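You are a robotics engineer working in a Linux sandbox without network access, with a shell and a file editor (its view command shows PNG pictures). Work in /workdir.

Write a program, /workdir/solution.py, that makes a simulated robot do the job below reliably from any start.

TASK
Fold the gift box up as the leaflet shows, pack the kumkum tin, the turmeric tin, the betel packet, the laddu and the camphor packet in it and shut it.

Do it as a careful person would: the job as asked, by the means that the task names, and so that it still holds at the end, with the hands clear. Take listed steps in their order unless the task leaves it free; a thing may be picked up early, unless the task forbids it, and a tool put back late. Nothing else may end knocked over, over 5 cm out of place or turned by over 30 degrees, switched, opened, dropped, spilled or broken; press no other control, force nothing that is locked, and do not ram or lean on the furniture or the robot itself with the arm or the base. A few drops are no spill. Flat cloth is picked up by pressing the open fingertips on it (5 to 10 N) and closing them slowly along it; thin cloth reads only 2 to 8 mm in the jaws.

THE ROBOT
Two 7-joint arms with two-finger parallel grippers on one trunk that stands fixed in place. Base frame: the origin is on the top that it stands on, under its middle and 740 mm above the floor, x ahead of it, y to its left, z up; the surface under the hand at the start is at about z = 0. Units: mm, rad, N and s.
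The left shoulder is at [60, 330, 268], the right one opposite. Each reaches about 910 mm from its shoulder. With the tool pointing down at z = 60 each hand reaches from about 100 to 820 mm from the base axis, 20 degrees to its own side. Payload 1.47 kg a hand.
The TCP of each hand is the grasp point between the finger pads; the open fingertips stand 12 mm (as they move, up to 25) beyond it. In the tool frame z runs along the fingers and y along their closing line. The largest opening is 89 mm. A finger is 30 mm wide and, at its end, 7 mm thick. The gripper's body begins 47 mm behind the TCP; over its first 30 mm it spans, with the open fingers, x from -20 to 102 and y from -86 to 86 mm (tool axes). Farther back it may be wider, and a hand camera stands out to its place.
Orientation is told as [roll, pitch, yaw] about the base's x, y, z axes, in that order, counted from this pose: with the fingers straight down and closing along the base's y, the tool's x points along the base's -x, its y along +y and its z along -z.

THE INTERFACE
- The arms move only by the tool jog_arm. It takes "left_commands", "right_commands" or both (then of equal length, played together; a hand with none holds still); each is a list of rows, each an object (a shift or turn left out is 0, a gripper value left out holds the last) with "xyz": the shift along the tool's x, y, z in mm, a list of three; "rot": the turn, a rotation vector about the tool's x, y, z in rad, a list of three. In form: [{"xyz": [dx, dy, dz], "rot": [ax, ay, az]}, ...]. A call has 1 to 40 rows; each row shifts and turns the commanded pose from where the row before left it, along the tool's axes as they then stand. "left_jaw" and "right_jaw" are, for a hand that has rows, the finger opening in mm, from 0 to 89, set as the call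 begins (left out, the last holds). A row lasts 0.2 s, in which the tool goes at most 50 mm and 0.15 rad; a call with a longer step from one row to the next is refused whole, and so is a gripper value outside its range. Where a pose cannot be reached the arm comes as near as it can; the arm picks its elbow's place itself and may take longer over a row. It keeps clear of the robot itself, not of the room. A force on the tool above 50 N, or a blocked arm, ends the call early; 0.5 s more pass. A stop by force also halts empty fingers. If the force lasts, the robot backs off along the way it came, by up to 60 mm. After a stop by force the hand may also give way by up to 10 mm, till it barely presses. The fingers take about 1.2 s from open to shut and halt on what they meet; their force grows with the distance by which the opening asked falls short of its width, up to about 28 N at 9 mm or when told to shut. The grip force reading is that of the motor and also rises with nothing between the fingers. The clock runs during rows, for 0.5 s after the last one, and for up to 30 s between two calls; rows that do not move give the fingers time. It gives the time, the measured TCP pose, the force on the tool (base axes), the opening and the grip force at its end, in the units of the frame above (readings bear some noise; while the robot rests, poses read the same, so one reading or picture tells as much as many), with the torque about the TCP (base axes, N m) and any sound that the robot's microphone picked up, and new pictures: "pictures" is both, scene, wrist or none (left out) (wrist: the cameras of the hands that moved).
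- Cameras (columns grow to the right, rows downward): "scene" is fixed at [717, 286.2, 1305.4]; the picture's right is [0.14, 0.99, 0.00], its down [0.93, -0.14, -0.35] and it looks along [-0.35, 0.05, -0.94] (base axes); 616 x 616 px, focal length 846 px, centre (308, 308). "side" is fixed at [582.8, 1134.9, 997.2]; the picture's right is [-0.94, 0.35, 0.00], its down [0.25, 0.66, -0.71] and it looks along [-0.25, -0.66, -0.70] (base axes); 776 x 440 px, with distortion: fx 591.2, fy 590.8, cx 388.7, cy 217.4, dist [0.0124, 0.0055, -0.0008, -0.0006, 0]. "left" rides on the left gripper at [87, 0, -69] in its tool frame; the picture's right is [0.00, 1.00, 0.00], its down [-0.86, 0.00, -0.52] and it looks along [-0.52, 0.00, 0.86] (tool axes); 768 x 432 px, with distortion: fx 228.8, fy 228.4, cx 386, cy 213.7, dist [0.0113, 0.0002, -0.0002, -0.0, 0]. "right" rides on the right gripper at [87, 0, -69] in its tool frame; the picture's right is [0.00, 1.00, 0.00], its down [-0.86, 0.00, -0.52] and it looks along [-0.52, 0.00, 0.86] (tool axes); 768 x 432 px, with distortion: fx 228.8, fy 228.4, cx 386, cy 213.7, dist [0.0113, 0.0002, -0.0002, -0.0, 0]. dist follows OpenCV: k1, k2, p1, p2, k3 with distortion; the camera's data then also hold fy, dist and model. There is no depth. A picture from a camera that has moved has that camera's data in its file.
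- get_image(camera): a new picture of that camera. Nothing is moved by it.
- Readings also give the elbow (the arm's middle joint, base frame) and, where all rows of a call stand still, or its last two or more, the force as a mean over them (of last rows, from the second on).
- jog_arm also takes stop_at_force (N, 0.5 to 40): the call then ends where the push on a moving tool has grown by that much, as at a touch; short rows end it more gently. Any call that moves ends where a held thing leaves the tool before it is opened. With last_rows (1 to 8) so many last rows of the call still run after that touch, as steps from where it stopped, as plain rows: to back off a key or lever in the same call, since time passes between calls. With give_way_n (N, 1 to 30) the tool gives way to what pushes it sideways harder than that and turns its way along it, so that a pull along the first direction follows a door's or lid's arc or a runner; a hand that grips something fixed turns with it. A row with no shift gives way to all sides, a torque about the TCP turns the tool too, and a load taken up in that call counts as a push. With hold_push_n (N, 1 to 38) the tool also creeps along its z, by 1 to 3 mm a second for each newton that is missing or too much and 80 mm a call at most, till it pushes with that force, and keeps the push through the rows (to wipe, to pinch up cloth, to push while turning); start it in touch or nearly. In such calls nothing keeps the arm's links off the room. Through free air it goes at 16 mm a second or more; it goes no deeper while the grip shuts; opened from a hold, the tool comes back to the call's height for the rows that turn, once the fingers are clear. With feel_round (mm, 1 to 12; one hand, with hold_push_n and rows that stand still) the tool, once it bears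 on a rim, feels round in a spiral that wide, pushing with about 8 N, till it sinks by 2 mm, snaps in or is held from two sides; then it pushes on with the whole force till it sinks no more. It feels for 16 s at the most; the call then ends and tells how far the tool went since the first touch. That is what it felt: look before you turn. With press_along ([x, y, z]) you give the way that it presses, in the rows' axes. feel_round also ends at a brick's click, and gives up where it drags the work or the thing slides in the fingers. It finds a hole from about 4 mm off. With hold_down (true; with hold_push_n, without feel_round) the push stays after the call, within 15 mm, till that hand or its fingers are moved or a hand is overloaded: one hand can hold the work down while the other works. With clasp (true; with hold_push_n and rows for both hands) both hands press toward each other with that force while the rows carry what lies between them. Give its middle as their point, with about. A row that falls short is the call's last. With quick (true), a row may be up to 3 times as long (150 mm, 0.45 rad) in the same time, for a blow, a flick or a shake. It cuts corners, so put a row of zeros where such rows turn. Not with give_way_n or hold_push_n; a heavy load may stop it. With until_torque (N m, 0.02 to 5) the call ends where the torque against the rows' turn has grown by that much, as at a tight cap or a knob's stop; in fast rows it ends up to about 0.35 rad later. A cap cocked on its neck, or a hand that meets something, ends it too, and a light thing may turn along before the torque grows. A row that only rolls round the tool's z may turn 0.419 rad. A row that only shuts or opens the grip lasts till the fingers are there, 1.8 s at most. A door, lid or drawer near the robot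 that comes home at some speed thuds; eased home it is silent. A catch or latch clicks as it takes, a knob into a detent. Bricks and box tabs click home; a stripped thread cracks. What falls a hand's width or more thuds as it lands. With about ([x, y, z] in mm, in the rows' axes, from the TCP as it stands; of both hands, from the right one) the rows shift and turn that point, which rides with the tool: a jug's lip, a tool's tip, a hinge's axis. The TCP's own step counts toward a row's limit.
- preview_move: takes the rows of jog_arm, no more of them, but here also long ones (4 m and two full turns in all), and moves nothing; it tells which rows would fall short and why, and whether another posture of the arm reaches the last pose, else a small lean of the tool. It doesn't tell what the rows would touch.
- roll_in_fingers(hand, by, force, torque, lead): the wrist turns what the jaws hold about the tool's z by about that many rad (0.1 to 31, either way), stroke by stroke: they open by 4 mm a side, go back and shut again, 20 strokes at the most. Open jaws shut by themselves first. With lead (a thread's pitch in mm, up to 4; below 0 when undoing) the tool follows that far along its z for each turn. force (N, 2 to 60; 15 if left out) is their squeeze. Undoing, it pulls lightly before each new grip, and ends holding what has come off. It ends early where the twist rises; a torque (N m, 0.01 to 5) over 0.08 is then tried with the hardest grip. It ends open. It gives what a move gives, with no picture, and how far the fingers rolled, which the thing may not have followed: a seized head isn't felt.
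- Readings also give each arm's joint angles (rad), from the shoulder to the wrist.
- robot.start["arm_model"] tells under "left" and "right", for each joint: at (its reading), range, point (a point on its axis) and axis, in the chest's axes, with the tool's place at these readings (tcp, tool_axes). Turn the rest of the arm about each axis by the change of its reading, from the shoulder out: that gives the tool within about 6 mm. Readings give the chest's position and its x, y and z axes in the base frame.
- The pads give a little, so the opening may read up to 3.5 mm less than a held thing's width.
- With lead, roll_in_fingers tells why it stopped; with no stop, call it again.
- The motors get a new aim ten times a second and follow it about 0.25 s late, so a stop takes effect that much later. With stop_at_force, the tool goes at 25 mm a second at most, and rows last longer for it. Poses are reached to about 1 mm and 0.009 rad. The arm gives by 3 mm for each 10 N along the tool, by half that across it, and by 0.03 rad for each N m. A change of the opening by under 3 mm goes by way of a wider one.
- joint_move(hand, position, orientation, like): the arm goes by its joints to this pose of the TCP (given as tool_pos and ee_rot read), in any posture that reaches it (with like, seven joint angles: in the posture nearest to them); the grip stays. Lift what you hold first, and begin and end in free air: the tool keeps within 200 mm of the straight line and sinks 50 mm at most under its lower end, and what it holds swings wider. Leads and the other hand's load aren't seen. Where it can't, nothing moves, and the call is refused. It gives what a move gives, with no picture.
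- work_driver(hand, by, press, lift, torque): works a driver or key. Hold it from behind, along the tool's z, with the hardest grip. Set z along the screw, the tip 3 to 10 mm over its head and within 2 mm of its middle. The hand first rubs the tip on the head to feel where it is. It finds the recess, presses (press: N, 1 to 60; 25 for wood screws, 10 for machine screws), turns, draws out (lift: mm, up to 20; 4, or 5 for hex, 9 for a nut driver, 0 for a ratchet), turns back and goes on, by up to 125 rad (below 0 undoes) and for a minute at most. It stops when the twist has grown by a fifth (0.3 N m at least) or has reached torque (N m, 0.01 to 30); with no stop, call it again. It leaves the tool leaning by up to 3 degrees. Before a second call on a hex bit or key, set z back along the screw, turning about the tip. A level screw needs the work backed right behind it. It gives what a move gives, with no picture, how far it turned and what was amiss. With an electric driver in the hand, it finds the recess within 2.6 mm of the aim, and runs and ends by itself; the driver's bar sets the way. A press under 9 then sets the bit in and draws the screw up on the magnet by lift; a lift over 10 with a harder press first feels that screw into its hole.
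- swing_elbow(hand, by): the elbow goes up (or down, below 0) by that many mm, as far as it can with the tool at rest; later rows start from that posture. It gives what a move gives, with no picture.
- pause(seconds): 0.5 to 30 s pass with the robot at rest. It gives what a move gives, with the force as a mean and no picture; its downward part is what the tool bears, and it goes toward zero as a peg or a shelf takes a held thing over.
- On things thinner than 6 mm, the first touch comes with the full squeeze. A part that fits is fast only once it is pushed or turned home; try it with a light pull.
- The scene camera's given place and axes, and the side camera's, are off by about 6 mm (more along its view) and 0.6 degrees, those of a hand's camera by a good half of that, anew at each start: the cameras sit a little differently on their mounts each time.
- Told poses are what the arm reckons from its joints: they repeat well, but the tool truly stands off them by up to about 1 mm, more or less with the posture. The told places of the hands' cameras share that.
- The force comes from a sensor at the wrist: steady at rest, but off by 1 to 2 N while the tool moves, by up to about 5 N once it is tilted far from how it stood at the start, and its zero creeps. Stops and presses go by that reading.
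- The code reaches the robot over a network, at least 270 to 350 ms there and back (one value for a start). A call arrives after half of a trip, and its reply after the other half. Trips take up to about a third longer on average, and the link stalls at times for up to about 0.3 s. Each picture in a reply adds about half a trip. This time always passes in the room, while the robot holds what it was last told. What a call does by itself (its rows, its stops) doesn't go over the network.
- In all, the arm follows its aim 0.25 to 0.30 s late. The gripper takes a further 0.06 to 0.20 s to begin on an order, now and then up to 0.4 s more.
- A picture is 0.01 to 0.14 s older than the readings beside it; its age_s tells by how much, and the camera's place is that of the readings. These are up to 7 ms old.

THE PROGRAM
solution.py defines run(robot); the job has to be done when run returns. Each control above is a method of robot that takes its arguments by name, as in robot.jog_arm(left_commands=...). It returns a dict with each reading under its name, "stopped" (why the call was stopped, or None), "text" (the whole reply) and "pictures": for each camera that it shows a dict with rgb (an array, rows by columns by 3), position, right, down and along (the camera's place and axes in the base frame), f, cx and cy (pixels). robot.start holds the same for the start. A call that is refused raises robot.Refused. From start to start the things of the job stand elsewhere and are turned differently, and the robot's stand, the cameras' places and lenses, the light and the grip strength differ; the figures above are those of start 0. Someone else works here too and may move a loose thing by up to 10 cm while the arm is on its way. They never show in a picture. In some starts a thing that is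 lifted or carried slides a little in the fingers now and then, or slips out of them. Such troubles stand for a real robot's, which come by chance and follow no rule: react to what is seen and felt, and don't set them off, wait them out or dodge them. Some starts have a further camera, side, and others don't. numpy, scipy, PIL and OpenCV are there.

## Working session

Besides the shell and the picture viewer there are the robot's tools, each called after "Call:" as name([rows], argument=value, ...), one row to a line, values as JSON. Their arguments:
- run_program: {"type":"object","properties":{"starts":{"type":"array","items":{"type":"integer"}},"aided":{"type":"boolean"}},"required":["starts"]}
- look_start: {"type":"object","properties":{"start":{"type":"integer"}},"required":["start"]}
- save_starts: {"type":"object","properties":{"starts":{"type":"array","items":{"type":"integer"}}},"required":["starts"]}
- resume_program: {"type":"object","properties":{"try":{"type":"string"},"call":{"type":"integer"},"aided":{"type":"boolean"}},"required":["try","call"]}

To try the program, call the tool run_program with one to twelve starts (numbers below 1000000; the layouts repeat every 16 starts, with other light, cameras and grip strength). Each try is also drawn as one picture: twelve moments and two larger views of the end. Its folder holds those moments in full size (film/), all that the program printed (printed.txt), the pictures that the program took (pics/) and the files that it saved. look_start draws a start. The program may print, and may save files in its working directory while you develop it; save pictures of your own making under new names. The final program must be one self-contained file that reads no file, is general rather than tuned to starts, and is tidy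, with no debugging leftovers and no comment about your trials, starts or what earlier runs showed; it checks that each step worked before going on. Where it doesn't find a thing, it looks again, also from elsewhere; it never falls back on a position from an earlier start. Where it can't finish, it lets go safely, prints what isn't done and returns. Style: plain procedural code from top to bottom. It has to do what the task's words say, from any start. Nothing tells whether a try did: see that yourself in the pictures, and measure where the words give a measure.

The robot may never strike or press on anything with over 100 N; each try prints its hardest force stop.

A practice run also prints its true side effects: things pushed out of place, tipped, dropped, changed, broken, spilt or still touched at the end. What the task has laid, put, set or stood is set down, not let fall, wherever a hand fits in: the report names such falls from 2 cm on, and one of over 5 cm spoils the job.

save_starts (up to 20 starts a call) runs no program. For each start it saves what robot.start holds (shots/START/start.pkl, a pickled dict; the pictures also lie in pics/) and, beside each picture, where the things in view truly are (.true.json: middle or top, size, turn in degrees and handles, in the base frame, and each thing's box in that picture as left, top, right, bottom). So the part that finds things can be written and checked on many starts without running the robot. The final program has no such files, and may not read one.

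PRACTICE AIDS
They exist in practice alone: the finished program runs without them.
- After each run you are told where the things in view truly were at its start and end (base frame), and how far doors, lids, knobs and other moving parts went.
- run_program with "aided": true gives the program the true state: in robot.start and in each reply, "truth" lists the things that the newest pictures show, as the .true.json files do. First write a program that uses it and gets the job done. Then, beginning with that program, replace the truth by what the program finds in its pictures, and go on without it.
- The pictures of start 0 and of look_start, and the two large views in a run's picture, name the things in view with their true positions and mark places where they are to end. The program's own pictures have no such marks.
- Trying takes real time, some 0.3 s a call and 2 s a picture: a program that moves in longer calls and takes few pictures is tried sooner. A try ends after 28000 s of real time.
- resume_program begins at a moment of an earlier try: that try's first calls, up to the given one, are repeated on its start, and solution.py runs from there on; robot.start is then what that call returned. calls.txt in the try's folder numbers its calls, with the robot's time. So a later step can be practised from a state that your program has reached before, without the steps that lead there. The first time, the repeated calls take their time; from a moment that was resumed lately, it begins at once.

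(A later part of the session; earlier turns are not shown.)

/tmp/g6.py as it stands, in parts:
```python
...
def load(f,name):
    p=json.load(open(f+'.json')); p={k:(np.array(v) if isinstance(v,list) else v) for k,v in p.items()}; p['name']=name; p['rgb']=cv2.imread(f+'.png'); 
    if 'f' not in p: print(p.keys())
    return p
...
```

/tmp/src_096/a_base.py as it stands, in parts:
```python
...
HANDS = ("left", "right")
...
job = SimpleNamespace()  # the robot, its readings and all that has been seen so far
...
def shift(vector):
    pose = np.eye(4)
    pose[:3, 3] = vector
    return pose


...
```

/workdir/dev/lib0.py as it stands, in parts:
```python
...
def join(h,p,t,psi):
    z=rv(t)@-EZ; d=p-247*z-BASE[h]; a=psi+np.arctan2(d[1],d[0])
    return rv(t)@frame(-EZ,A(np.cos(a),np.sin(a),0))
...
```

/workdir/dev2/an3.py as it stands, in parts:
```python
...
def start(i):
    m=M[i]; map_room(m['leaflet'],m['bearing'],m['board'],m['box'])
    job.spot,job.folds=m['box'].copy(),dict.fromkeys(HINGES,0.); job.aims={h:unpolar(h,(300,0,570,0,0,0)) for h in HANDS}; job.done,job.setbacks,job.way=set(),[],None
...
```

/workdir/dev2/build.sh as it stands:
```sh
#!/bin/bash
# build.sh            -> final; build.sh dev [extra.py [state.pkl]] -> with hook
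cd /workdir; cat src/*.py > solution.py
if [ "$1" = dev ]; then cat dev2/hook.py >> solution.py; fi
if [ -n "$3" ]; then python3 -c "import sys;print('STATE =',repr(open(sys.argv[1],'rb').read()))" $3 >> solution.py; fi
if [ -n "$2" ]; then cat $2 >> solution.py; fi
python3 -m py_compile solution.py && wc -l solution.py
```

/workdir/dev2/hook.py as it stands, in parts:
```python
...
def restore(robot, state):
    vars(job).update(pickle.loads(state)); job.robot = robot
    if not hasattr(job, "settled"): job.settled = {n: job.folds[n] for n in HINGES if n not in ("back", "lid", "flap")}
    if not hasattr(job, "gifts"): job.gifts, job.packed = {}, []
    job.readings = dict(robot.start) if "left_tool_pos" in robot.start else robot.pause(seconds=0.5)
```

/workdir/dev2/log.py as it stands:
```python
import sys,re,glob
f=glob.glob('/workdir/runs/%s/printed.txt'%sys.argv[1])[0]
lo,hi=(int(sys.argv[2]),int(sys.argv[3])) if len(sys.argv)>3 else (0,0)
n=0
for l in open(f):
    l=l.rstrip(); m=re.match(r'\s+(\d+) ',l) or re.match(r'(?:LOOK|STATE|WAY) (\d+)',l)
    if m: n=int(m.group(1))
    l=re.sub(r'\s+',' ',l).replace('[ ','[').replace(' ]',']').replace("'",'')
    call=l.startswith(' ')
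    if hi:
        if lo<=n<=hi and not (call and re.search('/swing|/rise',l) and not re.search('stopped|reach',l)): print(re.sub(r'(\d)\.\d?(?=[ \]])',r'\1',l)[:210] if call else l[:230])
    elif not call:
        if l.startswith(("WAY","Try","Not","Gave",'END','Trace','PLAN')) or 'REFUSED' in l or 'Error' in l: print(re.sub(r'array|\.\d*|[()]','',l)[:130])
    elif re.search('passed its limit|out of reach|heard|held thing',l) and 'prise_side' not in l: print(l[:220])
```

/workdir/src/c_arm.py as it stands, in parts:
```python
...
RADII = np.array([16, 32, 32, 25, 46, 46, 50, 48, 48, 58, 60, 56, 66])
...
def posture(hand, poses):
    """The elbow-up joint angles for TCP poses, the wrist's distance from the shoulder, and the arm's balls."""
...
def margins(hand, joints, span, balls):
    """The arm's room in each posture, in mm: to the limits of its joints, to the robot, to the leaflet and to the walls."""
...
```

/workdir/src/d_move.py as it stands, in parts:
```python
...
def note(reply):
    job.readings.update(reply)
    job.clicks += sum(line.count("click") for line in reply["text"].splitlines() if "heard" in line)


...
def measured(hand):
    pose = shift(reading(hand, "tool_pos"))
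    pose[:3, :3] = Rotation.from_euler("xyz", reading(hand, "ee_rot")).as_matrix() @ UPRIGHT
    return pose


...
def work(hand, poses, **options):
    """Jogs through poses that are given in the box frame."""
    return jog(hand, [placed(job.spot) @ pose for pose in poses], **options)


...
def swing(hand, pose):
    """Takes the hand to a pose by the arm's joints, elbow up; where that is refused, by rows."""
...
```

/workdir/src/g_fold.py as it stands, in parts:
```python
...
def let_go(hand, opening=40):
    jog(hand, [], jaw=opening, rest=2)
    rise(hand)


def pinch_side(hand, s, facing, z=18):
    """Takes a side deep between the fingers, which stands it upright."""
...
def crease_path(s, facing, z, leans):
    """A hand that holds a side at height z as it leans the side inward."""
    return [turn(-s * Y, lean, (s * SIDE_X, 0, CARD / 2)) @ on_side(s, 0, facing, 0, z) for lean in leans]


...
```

```bash
cd /workdir; for s in 100 103 113 102 105 108; do echo == $s; grep -n "Trying\|Gave\|REFUSED" runs/105_start$s/printed.txt | cut -c1-200; done; python3 dev2/log.py 105_start100 | cut -c1-210 | head -120
```

```text
== 100
82:Trying again, as the right hand stopped short: stopped in row 7 (right hand): the arm was blocked (forearm on something outside); the commanded pose is now the measured one.
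99:Trying again, as the right hand stopped short: stopped in row 7 (right hand): the arm was blocked (forearm on something outside); the commanded pose is now the measured one.
107:Trying again, as the right hand stopped short: stopped in row 1 (right hand): the arm was blocked (forearm on something outside); the commanded pose is now the measured one.
119:Trying again, as the right arm stopped on its way: stopped (right hand): the arm was blocked; the commanded pose is now the measured one.
131:Trying again, as the right arm stopped on its way: stopped (right hand): the arm was blocked (forearm on something outside); the commanded pose is now the measured one.
140:Trying again, as the right arm stopped on its way: stopped (right hand): the arm was blocked (forearm on something outside); the commanded pose is now the measured one.
160:Trying again, as the right hand stopped short: stopped in row 3 (right hand): the arm was blocked (forearm on something outside); the commanded pose is now the measured one.
354:Trying again, as the inner wall does not lie against the front wall.
397:Trying again, as the inner wall does not lie against the front wall.
461:Trying again, as the back wall lies flat again.
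705:Trying again, as the left hand missed the laddu.
== 103
65:Trying again, as the right hand stopped short: stopped in row 6 (right hand): the arm was blocked (arm near the robot's body); the commanded pose is now the measured one.
== 113
== 102
== 105
403:Trying again, as the box has been moved.
439:Trying again, as the box has been moved.
474:Trying again, as the box has been moved.
511:Trying again, as the box has been moved.
== 108
WAY 13 lift_side room 10 {hand: left, dislike: 5, s: -1, y: 25, facing: 1}
 30 62s l lift_side/gather_side tip [-135. 24.6 7.5] F [-0.3 -0.4 0.1] w 0.0 g 16.1 stopped in row 4 (left hand): the held thing left the tool;
PLAN lift 0 room 37 cpu 3 right, side, -1, -1, 36, [238, 242 , 167], [388, -238 , 212]
WAY 80 crease_side room 39 {hand: right, dislike: 0, s: -1, facing: 1}
Trying again, as the right hand stopped short: stopped in row 7 right hand: the arm was blocked forearm on something outside; the 
WAY 94 crease_side room 47 {hand: right, dislike: 12, s: -1, facing: 1}
Trying again, as the right hand stopped short: stopped in row 7 right hand: the arm was blocked forearm on something outside; the 
Trying again, as the right hand stopped short: stopped in row 1 right hand: the arm was blocked forearm on something outside; the 
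Trying again, as the right arm stopped on its way: stopped right hand: the arm was blocked; the commanded pose is now the measured
Trying again, as the right arm stopped on its way: stopped right hand: the arm was blocked forearm on something outside; the comma
PLAN lift 0 room 47 cpu 2 right, side, -1, -1, 20, [349, -258, 220], [379, -198, 85]
Trying again, as the right arm stopped on its way: stopped right hand: the arm was blocked forearm on something outside; the comma
PLAN lift 0 room 53 cpu 3 right, side, -1, 1, 29, [349, -258, 220], [379, -273, 430]
Trying again, as the right hand stopped short: stopped in row 3 right hand: the arm was blocked forearm on something outside; the 
WAY 171 crease_side room 52 {hand: right, dislike: 0, s: -1, facing: -1}
WAY 191 lift_side room 34 {hand: right, dislike: 0, s: 1, y: 0, facing: -1}
WAY 217 lift_side room 48 {hand: right, dislike: 0, s: 1, y: 0, facing: -1}
WAY 232 crease_side room 50 {hand: right, dislike: 0, s: 1, facing: -1}
WAY 251 fold_ear room 39 {hand: right, dislike: 0, s: -1, t: -1, facing: -1}
WAY 264 fold_ear room 64 {hand: right, dislike: 0, s: 1, t: -1, facing: 1}
WAY 278 fold_ear room 75 {hand: left, dislike: 0, s: 1, t: 1, facing: 1}
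PLAN lift 0 room 40 cpu 3 right, side, 1, -1, 5, [374 , -276, 75], [389 , -231, 60]
WAY 303 fold_ear room 40 {hand: left, dislike: 0, s: -1, t: 1, facing: -1}
WAY 316 tip_forward room 28 {hand: right, dislike: 0, s: -1, facing: -1}
WAY 328 fold_front room 19 {hand: right, dislike: 0, s: -1}
 356 663s r fold_front/squeeze_front tip [-59.6 -55.4 18.1] F [0.9 1.4 -0.1] w 27.6 g 2.8 stopped in row 3 (right hand): the held thing left the tool;
Trying again, as the inner wall does not lie against the front wall
PLAN lift 0 room 35 cpu 3 right, side, 1, -1, 4, [403, -255, 54], [388, -210, 69]
WAY 382 fold_front room 35 {hand: right, dislike: 12, s: -1}
Trying again, as the inner wall does not lie against the front wall
WAY 415 fold_front room 20 {hand: right, dislike: 24, s: -1}
 438 827s l fold_front/click_front tip [35.2 35. 26.] F [-0.7 -1.9 4.1] w 43.9 g 0.3 stopped in row 3 (left hand): the held thing left the tool;
 446 841s l click_front/press_down tip [64.4 -62.8 54.2] F [8.3 10.5 29.9] w 0.0 g 14.9 heard: click, click
WAY 461 tip_back room 51 {hand: right, dislike: 0, s: 1}
Trying again, as the back wall lies flat again
WAY 480 tip_back room 46 {hand: right, dislike: 12, s: 1}
WAY 493 fold_wing room 39 {hand: right, dislike: 0, s: -1, sideways: 0}
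PLAN lift 0 room 39 cpu 9 right, front, 0, -1, 12, [390, -215, 67], [405, -200, 149]
WAY 541 fold_wing room 39 {hand: left, dislike: 0, s: 1, sideways: 0}
WAY 578 fold_flap room 39 {hand: left, dislike: 0, s: 1}
PLAN lift 0 room 90 cpu 3 right, front, 0, -1, 9, [403, -201, 148], [313, -126, 186]
WAY 625 pack_gift room 89 {hand: left, dislike: 0, gift: kumkum tin, facing: 1}
WAY 650 pack_gift room 73 {hand: left, dislike: 0, gift: turmeric tin, facing: 1}
WAY 673 pack_gift room 50 {hand: left, dislike: 0, gift: betel packet, facing: 1}
WAY 698 pack_gift room 97 {hand: left, dislike: 0, gift: laddu, facing: 1}
Trying again, as the left hand missed the laddu
WAY 736 pack_gift room 43 {hand: left, dislike: 0, gift: laddu, facing: -1}
WAY 764 pack_gift room 37 {hand: left, dislike: 0, gift: camphor packet, facing: -1}
WAY 788 shut_lid room 33 {hand: right, dislike: 0}
WAY 812 press_lid room 44 {hand: right, dislike: 0, facing: 0, 1}
END 817 1573s
```

View /workdir/runs/105_start100/film.png

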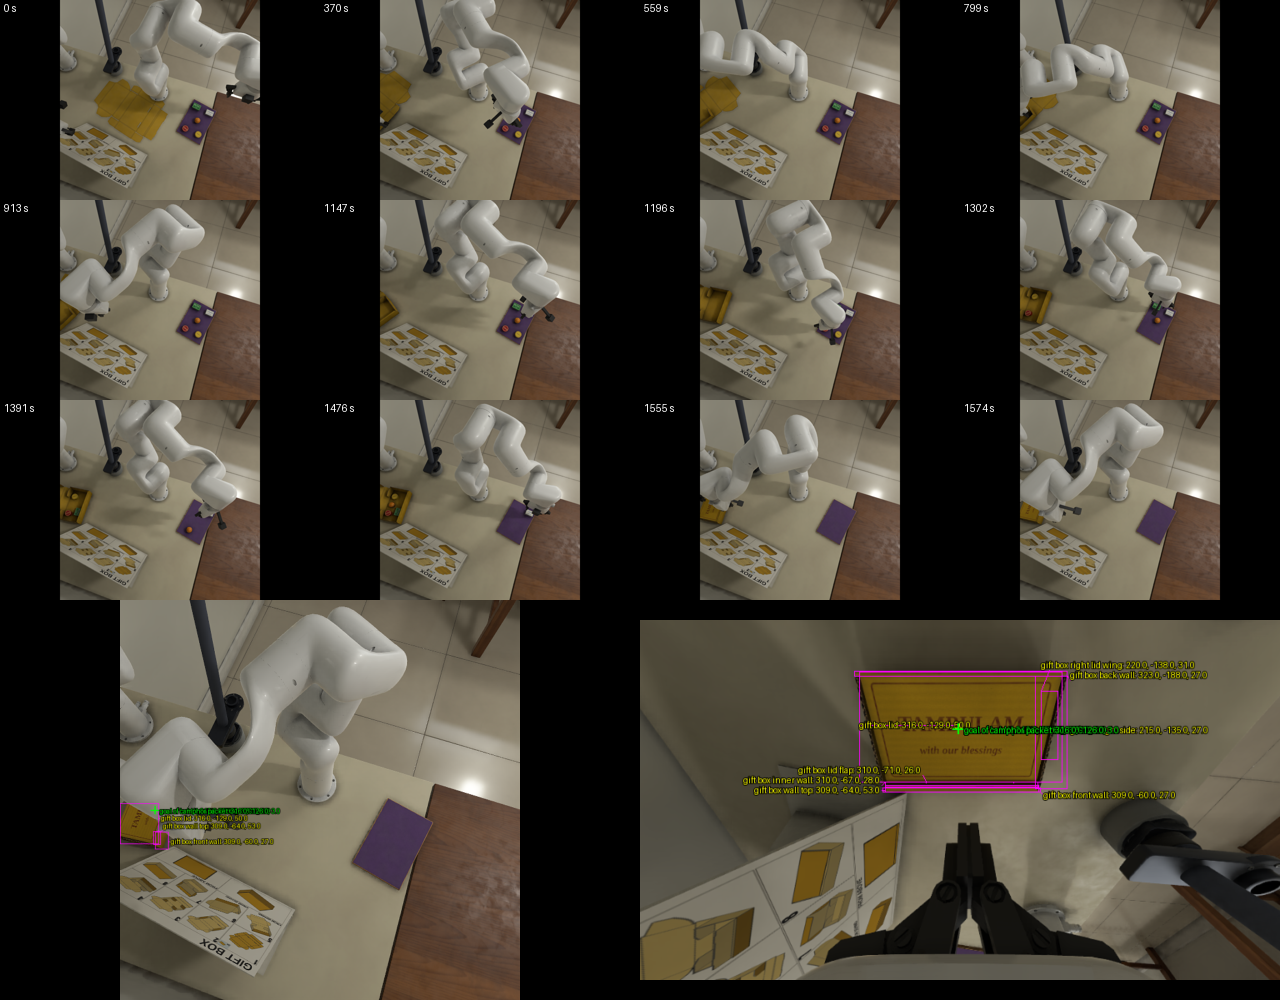

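```bash
cd /workdir; grep -h ROOM runs/105_start100/printed.txt runs/103_start4/printed.txt runs/105_start103/printed.txt| cut -c1-250; sed -n 74,84p runs/105_start100/printed.txt | cut -c1-220; grep -n "def find_seam" -A32 src/b_vision.py; grep -n "def find_room_bearing" -A25 src/b_vision.py; ls runs/105_start100/pics | head -20
```

```text
ROOM [515.4 182.1 262. ] [161.7 611.   79. ] [229.  245.8 166.4] [459.9 638.4 710.1 -30. ] [ 519.9  678.4  910.1 1940. ]
ROOM [525.5 179.1 263. ] [175.  611.2  79. ] [230.2 244.2 166.4] [459.7 645.3 710.3 -30. ] [ 519.7  685.3  910.3 1940. ]
ROOM [542.5 -74.8 271. ] [298.  281.3  -2. ] [127.9 -65.9 266.4] [756.4 642.4 403.6  16.6] [ 816.4  682.4  603.6 1940. ]
  81 164s r crease_side/pinch_side tip [-113.6    0.    76.6] F [ 0.3 -0.3  0.2] w 50.7 g 0.1 
  82 166s r crease_side/pinch_side tip [-114.    -0.1   14.9] F [ 0.4 -0.4  0.1] w 50.7 g 0.1 
  83 168s r pinch_side/pinch tip [-101.5    0.4   17.9] F [ 0.4 -0.4  0.1] w 2.9 g 17.9 
  84 171s r do_steps/crease_side tip [-91.2  -0.4  16.7] F [ 0.1 -0.6  0.2] w 2.9 g 17.8 stopped in row 7 (right hand): the arm was blocked (forearm 
  85 173s l do_steps/free_hands tip [-284.6 -707.9  317.3] F [-0.2  0.1 -0.1] w 88.9 g 0.1 
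  86 174s l do_steps/free_hands tip [-284.6 -707.9  317.3] F [-0.3  0.2 -0.1] w 88.9 g 0.1 
  87 176s r do_steps/free_hands tip [-91.3  -0.6  16.5] F [-0.3 -0.9  0.8] w 28.1 g 0.1 
  88 178s r do_steps/free_hands tip [-91.2  -0.7 111. ] F [ 0.2 -0.8  0.1] w 28.1 g 0.0 
Trying again, as the right hand stopped short: stopped in row 7 (right hand): the arm was blocked (forearm on something outside); the commanded pose is now the measured one.
LOOK 91 ['s', 'l', 'r'] [ 364.4 -250.3  216.7]  share 0.81 hits 104 cpu 2.7 s-=71
STATE 91 178s
251:def find_seam(pictures):
252-    """Where along the room the brown side table ends, or None if that cannot be seen."""
253-    along, across = np.arange(-job.table[2] - 300, job.table[0], 5), np.arange(30 - job.table[3], job.table[1] - 30, 10)
254-    cells = (lattice(along, across) @ job.room_axes[:, :2].T).reshape(len(along), -1, 3)
255-    steps = np.zeros((len(along) - 12, len(across)))
256-    for picture in pictures:
257-        pixels = project(picture, cells)
258-        red, green = (sample(picture[measure], pixels, -1.0) for measure in ("red", "green"))
259-        brown, pale = (red > 0.22) & (green > 0.1) & (green < 0.6), (np.abs(red) < 0.17) & (green > 0.1) & (green < 0.5)
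260-        steps = np.maximum(steps, brown[:-12] & brown[4:-8] & pale[8:-4] & pale[12:])
261-    counts = np.convolve(steps.sum(1), np.ones(3) / 3, "same")
262-    return along[counts.argmax() + 6] if counts.max() >= 12 else None
263-
264-
265-# ---------------------------------------------------------------- finding the gifts
266-
267-def tint(picture, gift):
268-    """How much each pixel has of a gift's colour, passing over its lettering and leaving out the leaflet."""
269-    def ramp(measure, none, full):
270-        return np.clip((picture[measure] - none) / (full - none), 0, 1)
271-
272-    colour = ramp("light", 15, 30) * {
273-        "kumkum tin": lambda: ramp("red", 0.4, 0.56) * ramp("green", 0.7, 0.45) * ramp("green", -0.25, -0.1),
274-        "turmeric tin": lambda: ramp("green", 0.45, 0.75) * ramp("red", 0.4, 0.28) * ramp("red", -0.15, 0)
275-        * (1 - cv2.dilate(outlines(picture, job.spot, job.folds), np.ones((7, 7)))),
276-        "betel packet": lambda: ramp("red", -0.03, -0.22) * ramp("green", 0.05, 0.2),
277-        "laddu": lambda: ramp("red", 0.26, 0.38) * ramp("green", 0.45, 0.7),
278-        "camphor packet": lambda: ramp("green", 0.32, 0.04) * ramp("green", -0.25, -0.1) * ramp("red", 0.24, 0.14)
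279-        * ramp("red", -0.24, -0.14) * ramp("light", 40, 70),
280-    }[gift]()
281-    sheet = carried(job.leaflet, on_leaflet(rectangle(-235, 235, -25, 330)))
282-    if ((sheet - picture["position"]) @ picture["along"]).min() > 20:
283-        cv2.fillPoly(colour, [np.int32(np.clip(project(picture, sheet), -9999, 9999))], 0)
235:def find_room_bearing(picture, leaflet):
236-    """The direction of the table's edges and the walls: that of the long straight lines, near the leaflet's own."""
237-    cells = lattice(range(-700, 701, 4), range(-1000, 301, 4), [0]).reshape(351, -1, 3)
238-    plain = cv2.erode(np.uint8((picture["yellow"] < 0.33) & ~purple(picture)), np.ones((9, 9)))
239-    sheet = on_leaflet(rectangle(-230, 230, -20, 320))
240-    cv2.fillPoly(plain, [np.int32(np.clip(project(picture, carried(placed(leaflet), sheet)), -9999, 9999))], 0)
241-    scores = {}
242-    for yaw in leaflet[2] + np.arange(-15, 16):
243-        pixels = project(picture, carried(placed([*leaflet[:2], yaw]), cells))
244-        shade = np.log(sample(picture["light"], pixels, 1.0))
245-        valid = cv2.erode(sample(np.float32(plain), pixels), np.ones((5, 5))) > 0.99
246-        lines = [(np.clip(np.gradient(shade, axis=axis), -0.04, 0.04) * valid).sum(1 - axis) for axis in (0, 1)]
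247-        scores[yaw] = sum((np.diff(line) ** 2).sum() for line in lines)
248-    return max(scores, key=scores.get)
249-
250-
251-def find_seam(pictures):
252-    """Where along the room the brown side table ends, or None if that cannot be seen."""
253-    along, across = np.arange(-job.table[2] - 300, job.table[0], 5), np.arange(30 - job.table[3], job.table[1] - 30, 10)
254-    cells = (lattice(along, across) @ job.room_axes[:, :2].T).reshape(len(along), -1, 3)
255-    steps = np.zeros((len(along) - 12, len(across)))
256-    for picture in pictures:
257-        pixels = project(picture, cells)
258-        red, green = (sample(picture[measure], pixels, -1.0) for measure in ("red", "green"))
259-        brown, pale = (red > 0.22) & (green > 0.1) & (green < 0.6), (np.abs(red) < 0.17) & (green > 0.1) & (green < 0.5)
260-        steps = np.maximum(steps, brown[:-12] & brown[4:-8] & pale[8:-4] & pale[12:])
000_left.json
000_left.png
000_right.json
000_right.png
000_scene.json
000_scene.png
000_side.json
000_side.png
007_left.json
007_left.png
009_left.json
009_left.png
012_left.json
012_left.png
014_scene.json
014_scene.png
015_scene.json
015_scene.png
016_left.json
016_left.png
```

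```bash
cd /workdir; sed -n 385,404p runs/105_start105/printed.txt | cut -c1-260; echo; sed -n 420,440p runs/105_start105/printed.txt | grep -v "^  " | cut -c1-260; echo; sed -n 56,66p runs/105_start103/printed.txt | cut -c1-220
```

```text
  399 755s l pack_gift/reach_gift tip [ -17.  -308.8   59.9] F [-0.1  0.8 -0.3] w 49.2 g 0.1 
  400 758s l reach_gift/lower tip [ -17.  -308.6   18.8] F [-0.3  0.9 -0.4] w 49.2 g 0.1 
  401 760s l pack_gift/take_gently tip [ -17.3 -308.8   17.7] F [-0.3  0.9 -0.3] w 36.8 g 7.8 
  402 761s l pack_gift/take_gently tip [ -17.3 -308.9   17.7] F [-0.2  0.9 -0.2] w 36.8 g 16.3 
  403 768s l pack_gift/carry tip [54.3 26.9 69.9] F [-0.5  0.6  0. ] w 36.8 g 16.2 
LOOK 405 ['s', 'l'] [264.7  38.    3.1]  share 0.94 hits 210 cpu 0.5 fr=89 to=78 in=101 ba=36 li=4 fl=65 s+=91 w+=93 e++=85 e+-=90 s-=91 w-=94 e-+=85 e--=89
  406 770s l do_steps/pack_gift tip [ 51.7 -31.7  69.9] F [-0.4  0.5 -0.2] w 36.8 g 15.9 
  407 776s l pack_gift/carry tip [ -97.9 -339.9   70.1] F [ 0.2  1.  -0.4] w 36.8 g 15.7 
  408 778s l pack_gift/set_down tip [ -98.1 -340.1   61.2] F [ 0.2  0.6 -0.6] w 36.8 g 15.5 
  409 781s l set_down/lower tip [ -98.7 -340.4   26.2] F [-0.1  0.7 -0.4] w 36.8 g 15.4 
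  410 784s l pack_gift/set_down tip [ -98.8 -340.2   19.7] F [-0.2  0.9  0.3] w 36.8 g 16.2 stopped in row 10 (left hand): the force on the tool changed
  411 786s l pack_gift/set_down tip [ -98.5 -340.3   20.5] F [-0.1  0.7 -0.2] w 44.9 g 0.1 
  412 787s l pack_gift/set_down tip [ -98.6 -340.3   50.6] F [-0.2  0.7 -0.6] w 44.9 g 0.1 
  413 789s l set_down/rise tip [ -97.9 -340.7  210.7] F [-0.1  0.8 -0.2] w 44.9 g 0.0 
  414 791s r do_steps/free_hands tip [  89.6 -458.4  309.3] F [-0.2  0.6  0.3] w 61.2 g 0.0 
  415 792s r do_steps/free_hands tip [  89.6 -458.4  309.3] F [-0.2  1.   0.4] w 61.2 g 0.0 
  416 794s l do_steps/free_hands tip [ -96.5 -340.   214.5] F [ 0.   0.6 -0.4] w 69.6 g 0.2 
  417 795s l do_steps/free_hands tip [ -96.5 -340.   214.5] F [ 0.   0.5 -0.4] w 69.6 g 0.0 
Trying again, as the box has been moved.
LOOK 420 ['s', 'l', 'r'] [263.5 -12.1 -15.6]  share 0.95 hits 405 cpu 0.9 fr=87 to=78 in=101 ba=37 li=4 fl=63 s+=90 w+=93 e++=85 e+-=88 s-=92 w-=94 e-+=85 e--=88

LOOK 434 turmeric tin [ 183.8 -307.9  -11. ] score 1.00 
LOOK 441 ['s', 'l'] [268.3  45.3   0.2]  share 0.89 hits 182 cpu 0.8 fr=90 to=78 in=101 ba=35 li=4 fl=64 s+=90 w+=93 e++=85 e+-=89 s-=91 w-=93 e-+=87 e--=90
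Trying again, as the box has been moved.
LOOK 456 ['s', 'l', 'r'] [268.9  47.3  -0.2]  share 0.97 hits 324 cpu 0.4 fr=89 to=78 in=101 ba=37 li=4 fl=62 s+=89 w+=93 e++=85 e+-=89 s-=92 w-=94 e-+=85 e--=88

  59 112s r do_steps/crease_side tip [-101.1   -0.4   18.2] F [ 0.1 -0.1  0.1] w 3.0 g 19.3 
  60 114s r do_steps/crease_side tip [-105.4   -0.3   19. ] F [ 0.1 -0.1  0.1] w 40.0 g 0.1 
  61 115s r do_steps/crease_side tip [-105.    -0.5   38.2] F [-0.2 -0.1 -0.2] w 40.0 g 0.0 
  62 117s r crease_side/pinch tip [-101.1    0.2   38.9] F [ 1.4 -0.3  3.2] w 5.9 g 20.7 
  63 119s r do_steps/crease_side tip [-87.8   3.1  38. ] F [-0.6  1.1  0. ] w 3.3 g 19.4 stopped in row 6 (right hand): the arm was blocked (arm near
  64 120s l do_steps/free_hands tip [-322.9  213.4  306. ] F [-0.2  0.5  0.2] w 0.0 g 17.7 
  65 121s l do_steps/free_hands tip [-322.9  213.4  306. ] F [-0.2  0.6  0.3] w 0.0 g 17.9 
  66 123s r do_steps/free_hands tip [-88.1   3.2  37.7] F [-0.5  0.2  0. ] w 28.1 g 0.9 
  67 124s r do_steps/free_hands tip [-88.2   2.9 110.5] F [-0.1  0.5 -0.2] w 28.1 g 0.1 
Trying again, as the right hand stopped short: stopped in row 6 (right hand): the arm was blocked (arm near the robot's body); the commanded pose is now the measured one.
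LOOK 70 ['s', 'l', 'r'] [151.5 -89.6 267.4]  share 0.88 hits 174 cpu 1.9 s+=5 s-=69
```

```bash
cd /workdir; ls runs/105_start100 | head -60 | tr '\n' ' '; sed -n 76,86p runs/105_start100/calls.txt | cut -c1-300; sed -n 66,73p runs/105_start100/printed.txt | cut -c1-200; sed -n 100,162p runs/105_start100/printed.txt | cut -c1-170
```

```text
calls.txt film film.png looks.pkl pics printed.txt solution.py state_0.pkl state_108.pkl state_116.pkl state_128.pkl state_140.pkl state_148.pkl state_168.pkl state_187.pkl state_213.pkl state_229.pkl state_248.pkl state_260.pkl state_273.pkl state_287.pkl state_312.pkl state_325.pkl state_366.pkl state_411.pkl state_454.pkl state_477.pkl state_489.pkl state_523.pkl state_55.pkl state_572.pkl state_606.pkl state_647.pkl state_670.pkl state_695.pkl state_731.pkl state_761.pkl state_784.pkl state_807.pkl state_91.pkl 76 154.8 s get_image
77 158.4 s joint_move
78 161.2 s joint_move
79 161.6 s get_image
80 162.1 s get_image
81 164.3 s jog_arm
82 165.8 s jog_arm
83 168.1 s jog_arm
84 171.3 s jog_arm
85 173.0 s jog_arm
86 174.1 s jog_arm
  72 150s r prepare/move_box tip [-319.2  365.    18.1] F [ 0.4 -0.3  0.2] w 2.9 g 17.8 
  73 152s r move_box/let_go tip [-101.2   -0.2   18.3] F [ 0.2 -0.4  0.2] w 35.9 g 0.0 
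  74 154s r let_go/rise tip [-101.1   -0.   108.8] F [ 0.4 -0.3 -0.1] w 35.9 g 0.1 
LOOK 76 ['s', 'r'] [ 382.1 -241.7  213. ]  share 0.85 hits 147 cpu 0.6 s-=66
  77 158s r travel/swing tip [ -2.7 -25.9 109. ] F [ 0.2 -0.4  0.2] w 35.9 g 0.1 
  78 161s r travel/swing tip [-121.8   -0.1  109.7] F [ 0.1 -0.3 -0.2] w 35.9 g 0.1 
LOOK 80 ['s', 'r'] [ 381.5 -241.9  212.8]  share 0.92 hits 113 cpu 0.3 s-=66
WAY 80 crease_side room 39 {'hand': 'right', 'dislike': 0, 's': -1, 'facing': 1}
LOOK 108 ['s', 'l', 'r'] [ 349.4 -257.9  220.5]  share 0.93 hits 140 cpu 1.2 s-=70
STATE 108 208s
  109 213s r travel/rise tip [-13.   19.1 107.5] F [ 0.2 -0.3  0.1] w 28.1 g 0.1 stopped in row 1 (right hand): the arm was blocked (forearm 
  110 214s l do_steps/free_hands tip [-411.4 -654.4  318. ] F [-0.5  0.3 -0.1] w 88.9 g 0.1 
  111 215s l do_steps/free_hands tip [-411.4 -654.4  318. ] F [-0.5  0.2  0. ] w 88.9 g 0.0 
  112 217s r do_steps/free_hands tip [-12.5  19.  110. ] F [ 0.3 -0.5  0. ] w 52.8 g 0.0 
  113 218s r do_steps/free_hands tip [-12.7  18.6 112. ] F [ 0.3 -0.3 -0.1] w 52.8 g 0.1 
Trying again, as the right hand stopped short: stopped in row 1 (right hand): the arm was blocked (forearm on something outside); the commanded pose is now the measured o
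LOOK 116 ['s', 'l', 'r'] [ 349.4 -258.2  220.5]  share 0.94 hits 146 cpu 0.9 s-=70
STATE 116 218s
  117 222s r travel/swing tip [-3.   0.4 98.9] F [ 0.2 -0.4  0.1] w 52.8 g 0.0 stopped (right hand): the arm was blocked; the commanded pos
  118 223s l do_steps/free_hands tip [-411.3 -654.8  317.9] F [-0.4  0.2 -0.2] w 88.9 g 0.0 
  119 224s l do_steps/free_hands tip [-411.3 -654.8  317.9] F [-0.4  0.3 -0.3] w 88.9 g 0.1 
  120 226s r do_steps/free_hands tip [ -2.9   0.7 105.3] F [ 0.2 -0.4  0.1] w 78.0 g 0.1 
  121 228s r do_steps/free_hands tip [ -2.    0.7 106.5] F [ 0.3 -0.6  0. ] w 78.0 g 0.1 stopped in row 1 (right hand): the arm was blocked (forearm 
  122 230s r do_steps/free_hands tip [ -2.    0.5 106.5] F [ 0.3 -0.6 -0.1] w 78.0 g 0.2 
  123 232s r do_steps/free_hands tip [ 15.3  29.4 110.2] F [ 0.1 -0.5  0.1] w 78.0 g 0.0 stopped in row 3 (right hand): the arm was blocked (forearm 
  124 233s r do_steps/free_hands tip [ 15.3  29.4 110.3] F [ 0.2 -0.6  0. ] w 78.0 g 0.2 
  125 234s r do_steps/free_hands tip [ 20.9  19.7 117.8] F [ 0.  -0.6  0.1] w 78.0 g 0.0 
Trying again, as the right arm stopped on its way: stopped (right hand): the arm was blocked; the commanded pose is now the measured one.
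LOOK 128 ['s', 'l', 'r'] [ 349.6 -258.2  220.5]  share 0.94 hits 154 cpu 0.8 s-=71
STATE 128 234s
  129 238s r travel/swing tip [ -0.8   6.4 114.5] F [ 0.3 -0.5  0.2] w 78.0 g 0.0 stopped (right hand): the arm was blocked (forearm on someth
  130 239s l do_steps/free_hands tip [-411.3 -655.   318. ] F [-0.4  0.5  0. ] w 88.9 g 0.1 
  131 241s l do_steps/free_hands tip [-411.2 -655.   318. ] F [-0.4  0.6 -0.1] w 88.9 g 0.1 
  132 242s r do_steps/free_hands tip [ -0.3   6.7 118.5] F [ 0.2 -0.4  0.2] w 88.9 g 0.0 
  133 244s r do_steps/free_hands tip [  1.    7.  119.9] F [ 0.2 -0.3 -0.1] w 88.9 g 0.1 stopped in row 1 (right hand): the arm was blocked (forearm 
  134 246s r do_steps/free_hands tip [  1.1   7.  119.8] F [ 0.  -0.6 -0.1] w 88.9 g 0.0 
  135 248s r do_steps/free_hands tip [ 20.1  37.3 120. ] F [ 0.3 -0.5 -0.1] w 88.9 g 0.0 stopped in row 3 (right hand): the arm was blocked (forearm 
  136 249s r do_steps/free_hands tip [ 20.1  37.3 119.9] F [ 0.2 -0.6  0.1] w 88.9 g 0.1 
  137 250s r do_steps/free_hands tip [  8.9  18.8 121.2] F [ 0.1 -0.5  0. ] w 88.9 g 0.1 
Trying again, as the right arm stopped on its way: stopped (right hand): the arm was blocked (forearm on something outside); the commanded pose is now the measured one.
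LOOK 140 ['s', 'l', 'r'] [ 349.4 -258.3  220.5]  share 0.94 hits 150 cpu 0.7 s-=70
STATE 140 250s
PLAN lift 0 room 47 cpu 2.9 ('right', 'side', -1, -1, 20, array([ 349.4, -258.3,  220.5]), array([ 379.4, -198.3,   85.5]))
  141 258s r travel/swing tip [  7.5  11.2 117.7] F [ 0.2 -0.4  0. ] w 88.9 g 0.1 stopped (right hand): the arm was blocked (forearm on someth
  142 259s l do_steps/free_hands tip [-412.1 -654.4  318. ] F [-0.4  0.   0. ] w 88.9 g 0.1 
  143 260s l do_steps/free_hands tip [-412.1 -654.4  318. ] F [-0.5  0.2 -0.1] w 88.9 g 0.1 
  144 262s r do_steps/free_hands tip [  7.5  11.2 117.8] F [ 0.2 -0.6  0. ] w 88.9 g 0.0 
  145 263s r do_steps/free_hands tip [  7.4  11.2 121.5] F [-0.  -0.6  0.1] w 88.9 g 0.1 
Trying again, as the right arm stopped on its way: stopped (right hand): the arm was blocked (forearm on something outside); the commanded pose is now the measured one.
LOOK 148 ['s', 'l', 'r'] [ 349.3 -258.1  220.5]  share 0.93 hits 143 cpu 1.0 s-=70
STATE 148 263s
PLAN lift 0 room 53 cpu 3.1 ('right', 'side', -1, 1, 29, array([ 349.3, -258.1,  220.5]), array([ 379.3, -273.1,  430.5]))
  149 273s r travel/swing tip [-101.8   -0.2  121.9] F [-0.  -0.8 -0.1] w 88.9 g 0.0 
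LOOK 151 ['s', 'r'] [ 348.8 -258.4  220.4]  share 0.93 hits 137 cpu 0.3 s-=69
  152 276s r move_box/pinch_side tip [-112.2   -0.1   76.2] F [ 0.2 -0.7  0. ] w 48.9 g 0.1 
  153 278s r move_box/pinch_side tip [-112.5   -0.5   15.5] F [ 0.2 -0.6 -0.1] w 48.9 g 0.1 
  154 280s r pinch_side/pinch tip [-101.5   -0.5   17.5] F [ 0.2 -0.6 -0.1] w 2.9 g 18.1 
  155 288s r prepare/move_box tip [74.4 81.5 17.9] F [ 0.2 -0.3 -0.1] w 2.9 g 18.8 
  156 290s r move_box/let_go tip [-101.6    0.5   18.1] F [0.3 0.6 0. ] w 35.9 g 0.2 
  157 292s r let_go/rise tip [-100.9    0.1   50.6] F [ 0.1  0.7 -0.2] w 35.9 g 0.0 stopped in row 3 (right hand): the arm was blocked (forearm 
  158 293s l do_steps/free_hands tip [687.7 394.6 318. ] F [ 0.2 -0.7  0.1] w 88.9 g 0.1 
  159 294s l do_steps/free_hands tip [687.7 394.6 318. ] F [ 0.2 -0.6  0.2] w 88.9 g 0.1 
  160 296s r do_steps/free_hands tip [-100.9   -0.    54.2] F [ 0.2  0.6 -0.3] w 60.8 g 0.1 
  161 298s r do_steps/free_hands tip [-100.    -0.1  104.1] F [ 0.8  0.6 -0.5] w 60.8 g 0.2 stopped in row 2 (right hand): the arm was blocked; the comm
  162 299s r do_steps/free_hands tip [-100.5    0.2  103.9] F [ 0.2  0.6 -0.2] w 60.8 g 0.0 
  163 301s r do_steps/free_hands tip [-110.5   -4.   104.4] F [ 0.1  0.3 -0.1] w 60.8 g 0.0 stopped in row 2 (right hand): the arm was blocked; the comm
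  164 303s r do_steps/free_hands tip [-110.5   -4.1  104.5] F [ 0.4  0.4 -0.2] w 60.8 g 0.1 
  165 304s r do_steps/free_hands tip [-100.3    2.6  113.1] F [ 0.1  0.8 -0.2] w 60.8 g 0.1 
Trying again, as the right hand stopped short: stopped in row 3 (right hand): the arm was blocked (forearm on something outside); the commanded pose is now the measured o
LOOK 168 ['s', 'l', 'r'] [ 383.7 -270.9  430.4]  share 0.91 hits 123 cpu 1.0 s-=73
STATE 168 304s
```

```bash
cd /workdir; ls runs/105_start100/pics | grep png | sed -n 20,75p | tr '\n' ' '; cat > /tmp/wall.py <<'E'
import sys,pickle,glob,json
exec(''.join(open(f).read() for f in sorted(glob.glob('/workdir/src/*.py'))))
np.set_printoptions(precision=0,suppress=True,linewidth=200)
run,state=sys.argv[1:3]
vars(job).update(pickle.load(open(f'runs/{run}/state_{state}.pkl','rb')))
print(job.table,job.walls,job.room_axes.T)
for h in HANDS:
    j,s,b=posture(h,job.aims[h]); print(h,j,s,margins(h,j,s,b)); print(b[-6:], (b@job.room_axes[:,0]+RADII))
out=[]
for n in sys.argv[3:]:
    im=cv2.imread(f'runs/{run}/pics/{n}.png'); c=json.load(open(f'runs/{run}/pics/{n}.json'))
    R=np.array([c['right'],c['down'],c['along']]); p=np.array(c['position'])
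    for d,col in ((job.walls[0],(0,0,255)),(job.table[0],(0,255,0)),(job.table[0]-60,(255,0,0))):
        for t in range(-300,800,8):
            q=R@(job.room_axes[:,0]*d+job.room_axes[:,1]*t-p)
            if q[2]>30: cv2.circle(im,(int(c['cx']+c['f']*q[0]/q[2]),int(c['cy']+c['f']*q[1]/q[2])),1,col,-1)
    out.append(cv2.resize(im,(768,432)))
cv2.imwrite('/tmp/wall.png',np.vstack([np.hstack(out[i:i+2]) for i in range(0,len(out),2)]))
E
```

```text
078_right.png 081_right.png 083_scene.png 084_scene.png 085_right.png 093_scene.png 094_right.png 097_scene.png 098_right.png 108_scene.png 109_left.png 110_right.png 112_scene.png 113_right.png 126_scene.png 127_left.png 128_right.png 134_scene.png 135_left.png 136_right.png 147_scene.png 148_left.png 149_right.png 160_scene.png 161_left.png 162_right.png 168_scene.png 169_left.png 170_right.png 172_scene.png 173_right.png 189_scene.png 190_left.png 191_right.png 193_scene.png 194_right.png 210_scene.png 211_right.png 214_scene.png 215_right.png 226_scene.png 227_right.png 238_scene.png 239_right.png 242_scene.png 243_right.png 254_scene.png 255_right.png 257_scene.png 258_right.png 274_scene.png 275_right.png 277_scene.png 278_right.png 286_scene.png 287_right.png 
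```

```bash
cd /workdir; python3 /tmp/wall.py 105_start100 116 085_right 098_right 136_right 191_right; python3 /tmp/wall.py 105_start100 168 085_right 098_right 136_right 191_right
```

```text
[460. 638. 710. -30.] [ 520.  678.  910. 1940.] [[-0. -1.  0.]
 [ 1. -0.  0.]
 [ 0.  1.  0.]
 [-1.  0.  0.]]
left [-45. -45.  -0. 137.   0.  88. -77.] 355.3692156682392 [210.  92. 305. 335.]
[[ 184.  454.  577.]
 [  64.  334.  583.]
 [-117.  266.  512.]
 [ -60.  210.  512.]
 [  -0.  270.  390.]
 [  60.  330.  268.]] [-491. -440. -511. -439. -461. -461. -458. -406. -286. -208. -150. -214. -264.]
right [ 10. -29.  -0. 163.   4.  38.  59.] 228.14488872848247 [ 83. 153. 197.  36.]
[[ 262. -293.  368.]
 [ 141. -315.  486.]
 [ -19. -426.  550.]
 [ -34. -347.  550.]
 [  13. -339.  409.]
 [  60. -330.  268.]] [281. 328. 276. 360. 320. 325. 334. 341. 363. 484. 407. 395. 396.]
[460. 638. 710. -30.] [ 520.  678.  910. 1940.] [[-0. -1.  0.]
 [ 1. -0.  0.]
 [ 0.  1.  0.]
 [-1.  0.  0.]]
left [-45. -45.  -0. 137.   0.  88. -77.] 355.3692156682392 [210.  92. 305. 335.]
[[ 184.  454.  577.]
 [  64.  334.  583.]
 [-117.  266.  512.]
 [ -60.  210.  512.]
 [  -0.  270.  390.]
 [  60.  330.  268.]] [-491. -440. -511. -439. -461. -461. -458. -406. -286. -208. -150. -214. -264.]
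right [  -7.  -30.   -0.  161.    0.   49. -150.] 238.34372775448966 [ 66. 108. 289.  65.]
[[ 268. -357.  381.]
 [ 141. -341.  493.]
 [ -48. -397.  549.]
 [ -38. -317.  549.]
 [  11. -324.  408.]
 [  60. -330.  268.]] [383. 366. 432. 342. 413. 413. 417. 405. 389. 455. 377. 380. 396.]
```

View /tmp/wall.png

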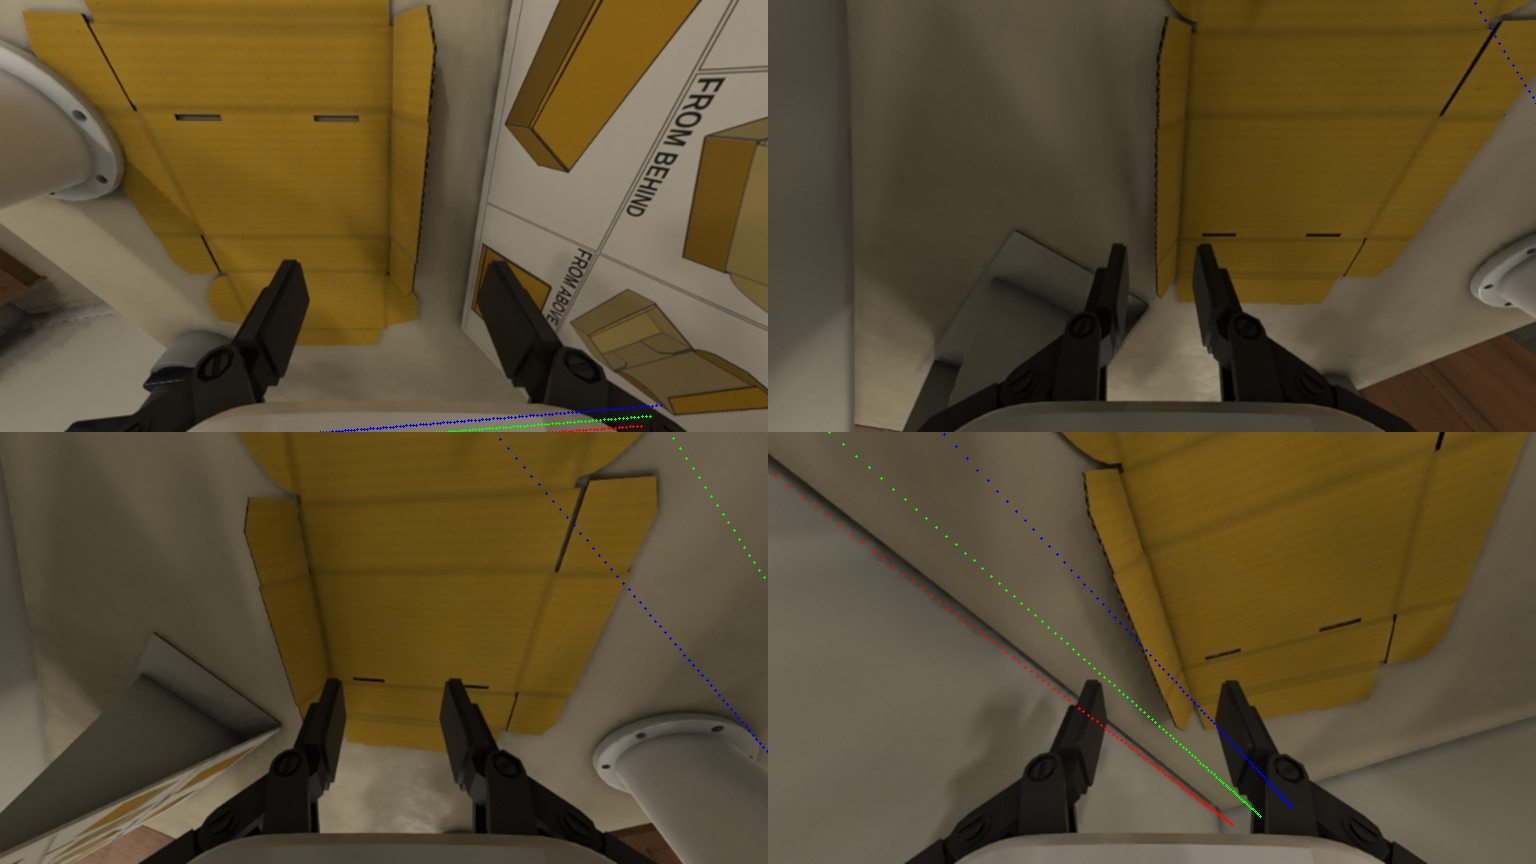

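```bash
cd /workdir; cat > /tmp/x3.py <<'E'

def show(tag):
    r = job.readings
    for h in ("right",):
        j, s, b = posture(h, measured(h))
        print(tag, "joints", np.degrees(r[h + "_joint angles"]), "elbow", np.array(r[h + "_elbow"]), "| model", j, b[-3], margins(h, j, s, b))
def main(robot):
    restore(robot, STATE); job.readings = robot.pause(seconds=0.5)
    job.aims = {h: measured(h) for h in HANDS}; job.spot = np.array([381.5, -241.9, 212.8])
    show("start")
    pinch_side("right", -1, 1); show("pinched")
    for lean in (7, 14, 21, 28):
        try: work("right", crease_path(-1, 1, 18, [lean]), rest=2)
        except Stuck as e: print(e); break
        finally: show("lean %d" % lean)
    work("right", crease_path(-1, 1, 18, [0]), rest=2); show("back")
    let_go("right"); show("up")
    swing("right", shift(Z) @ job.aims["right"]); show("swung")
    for by in (30, 30):
        try: note(robot.swing_elbow(hand="right", by=by)); print(job.readings["text"][:200]); show("elbow")
        except robot.Refused as e: print(e)
    print(robot.start.get("arm_model"))
E
dev2/build.sh dev /tmp/x3.py runs/105_start100/state_55.pkl
```

```text
2043 solution.py
```

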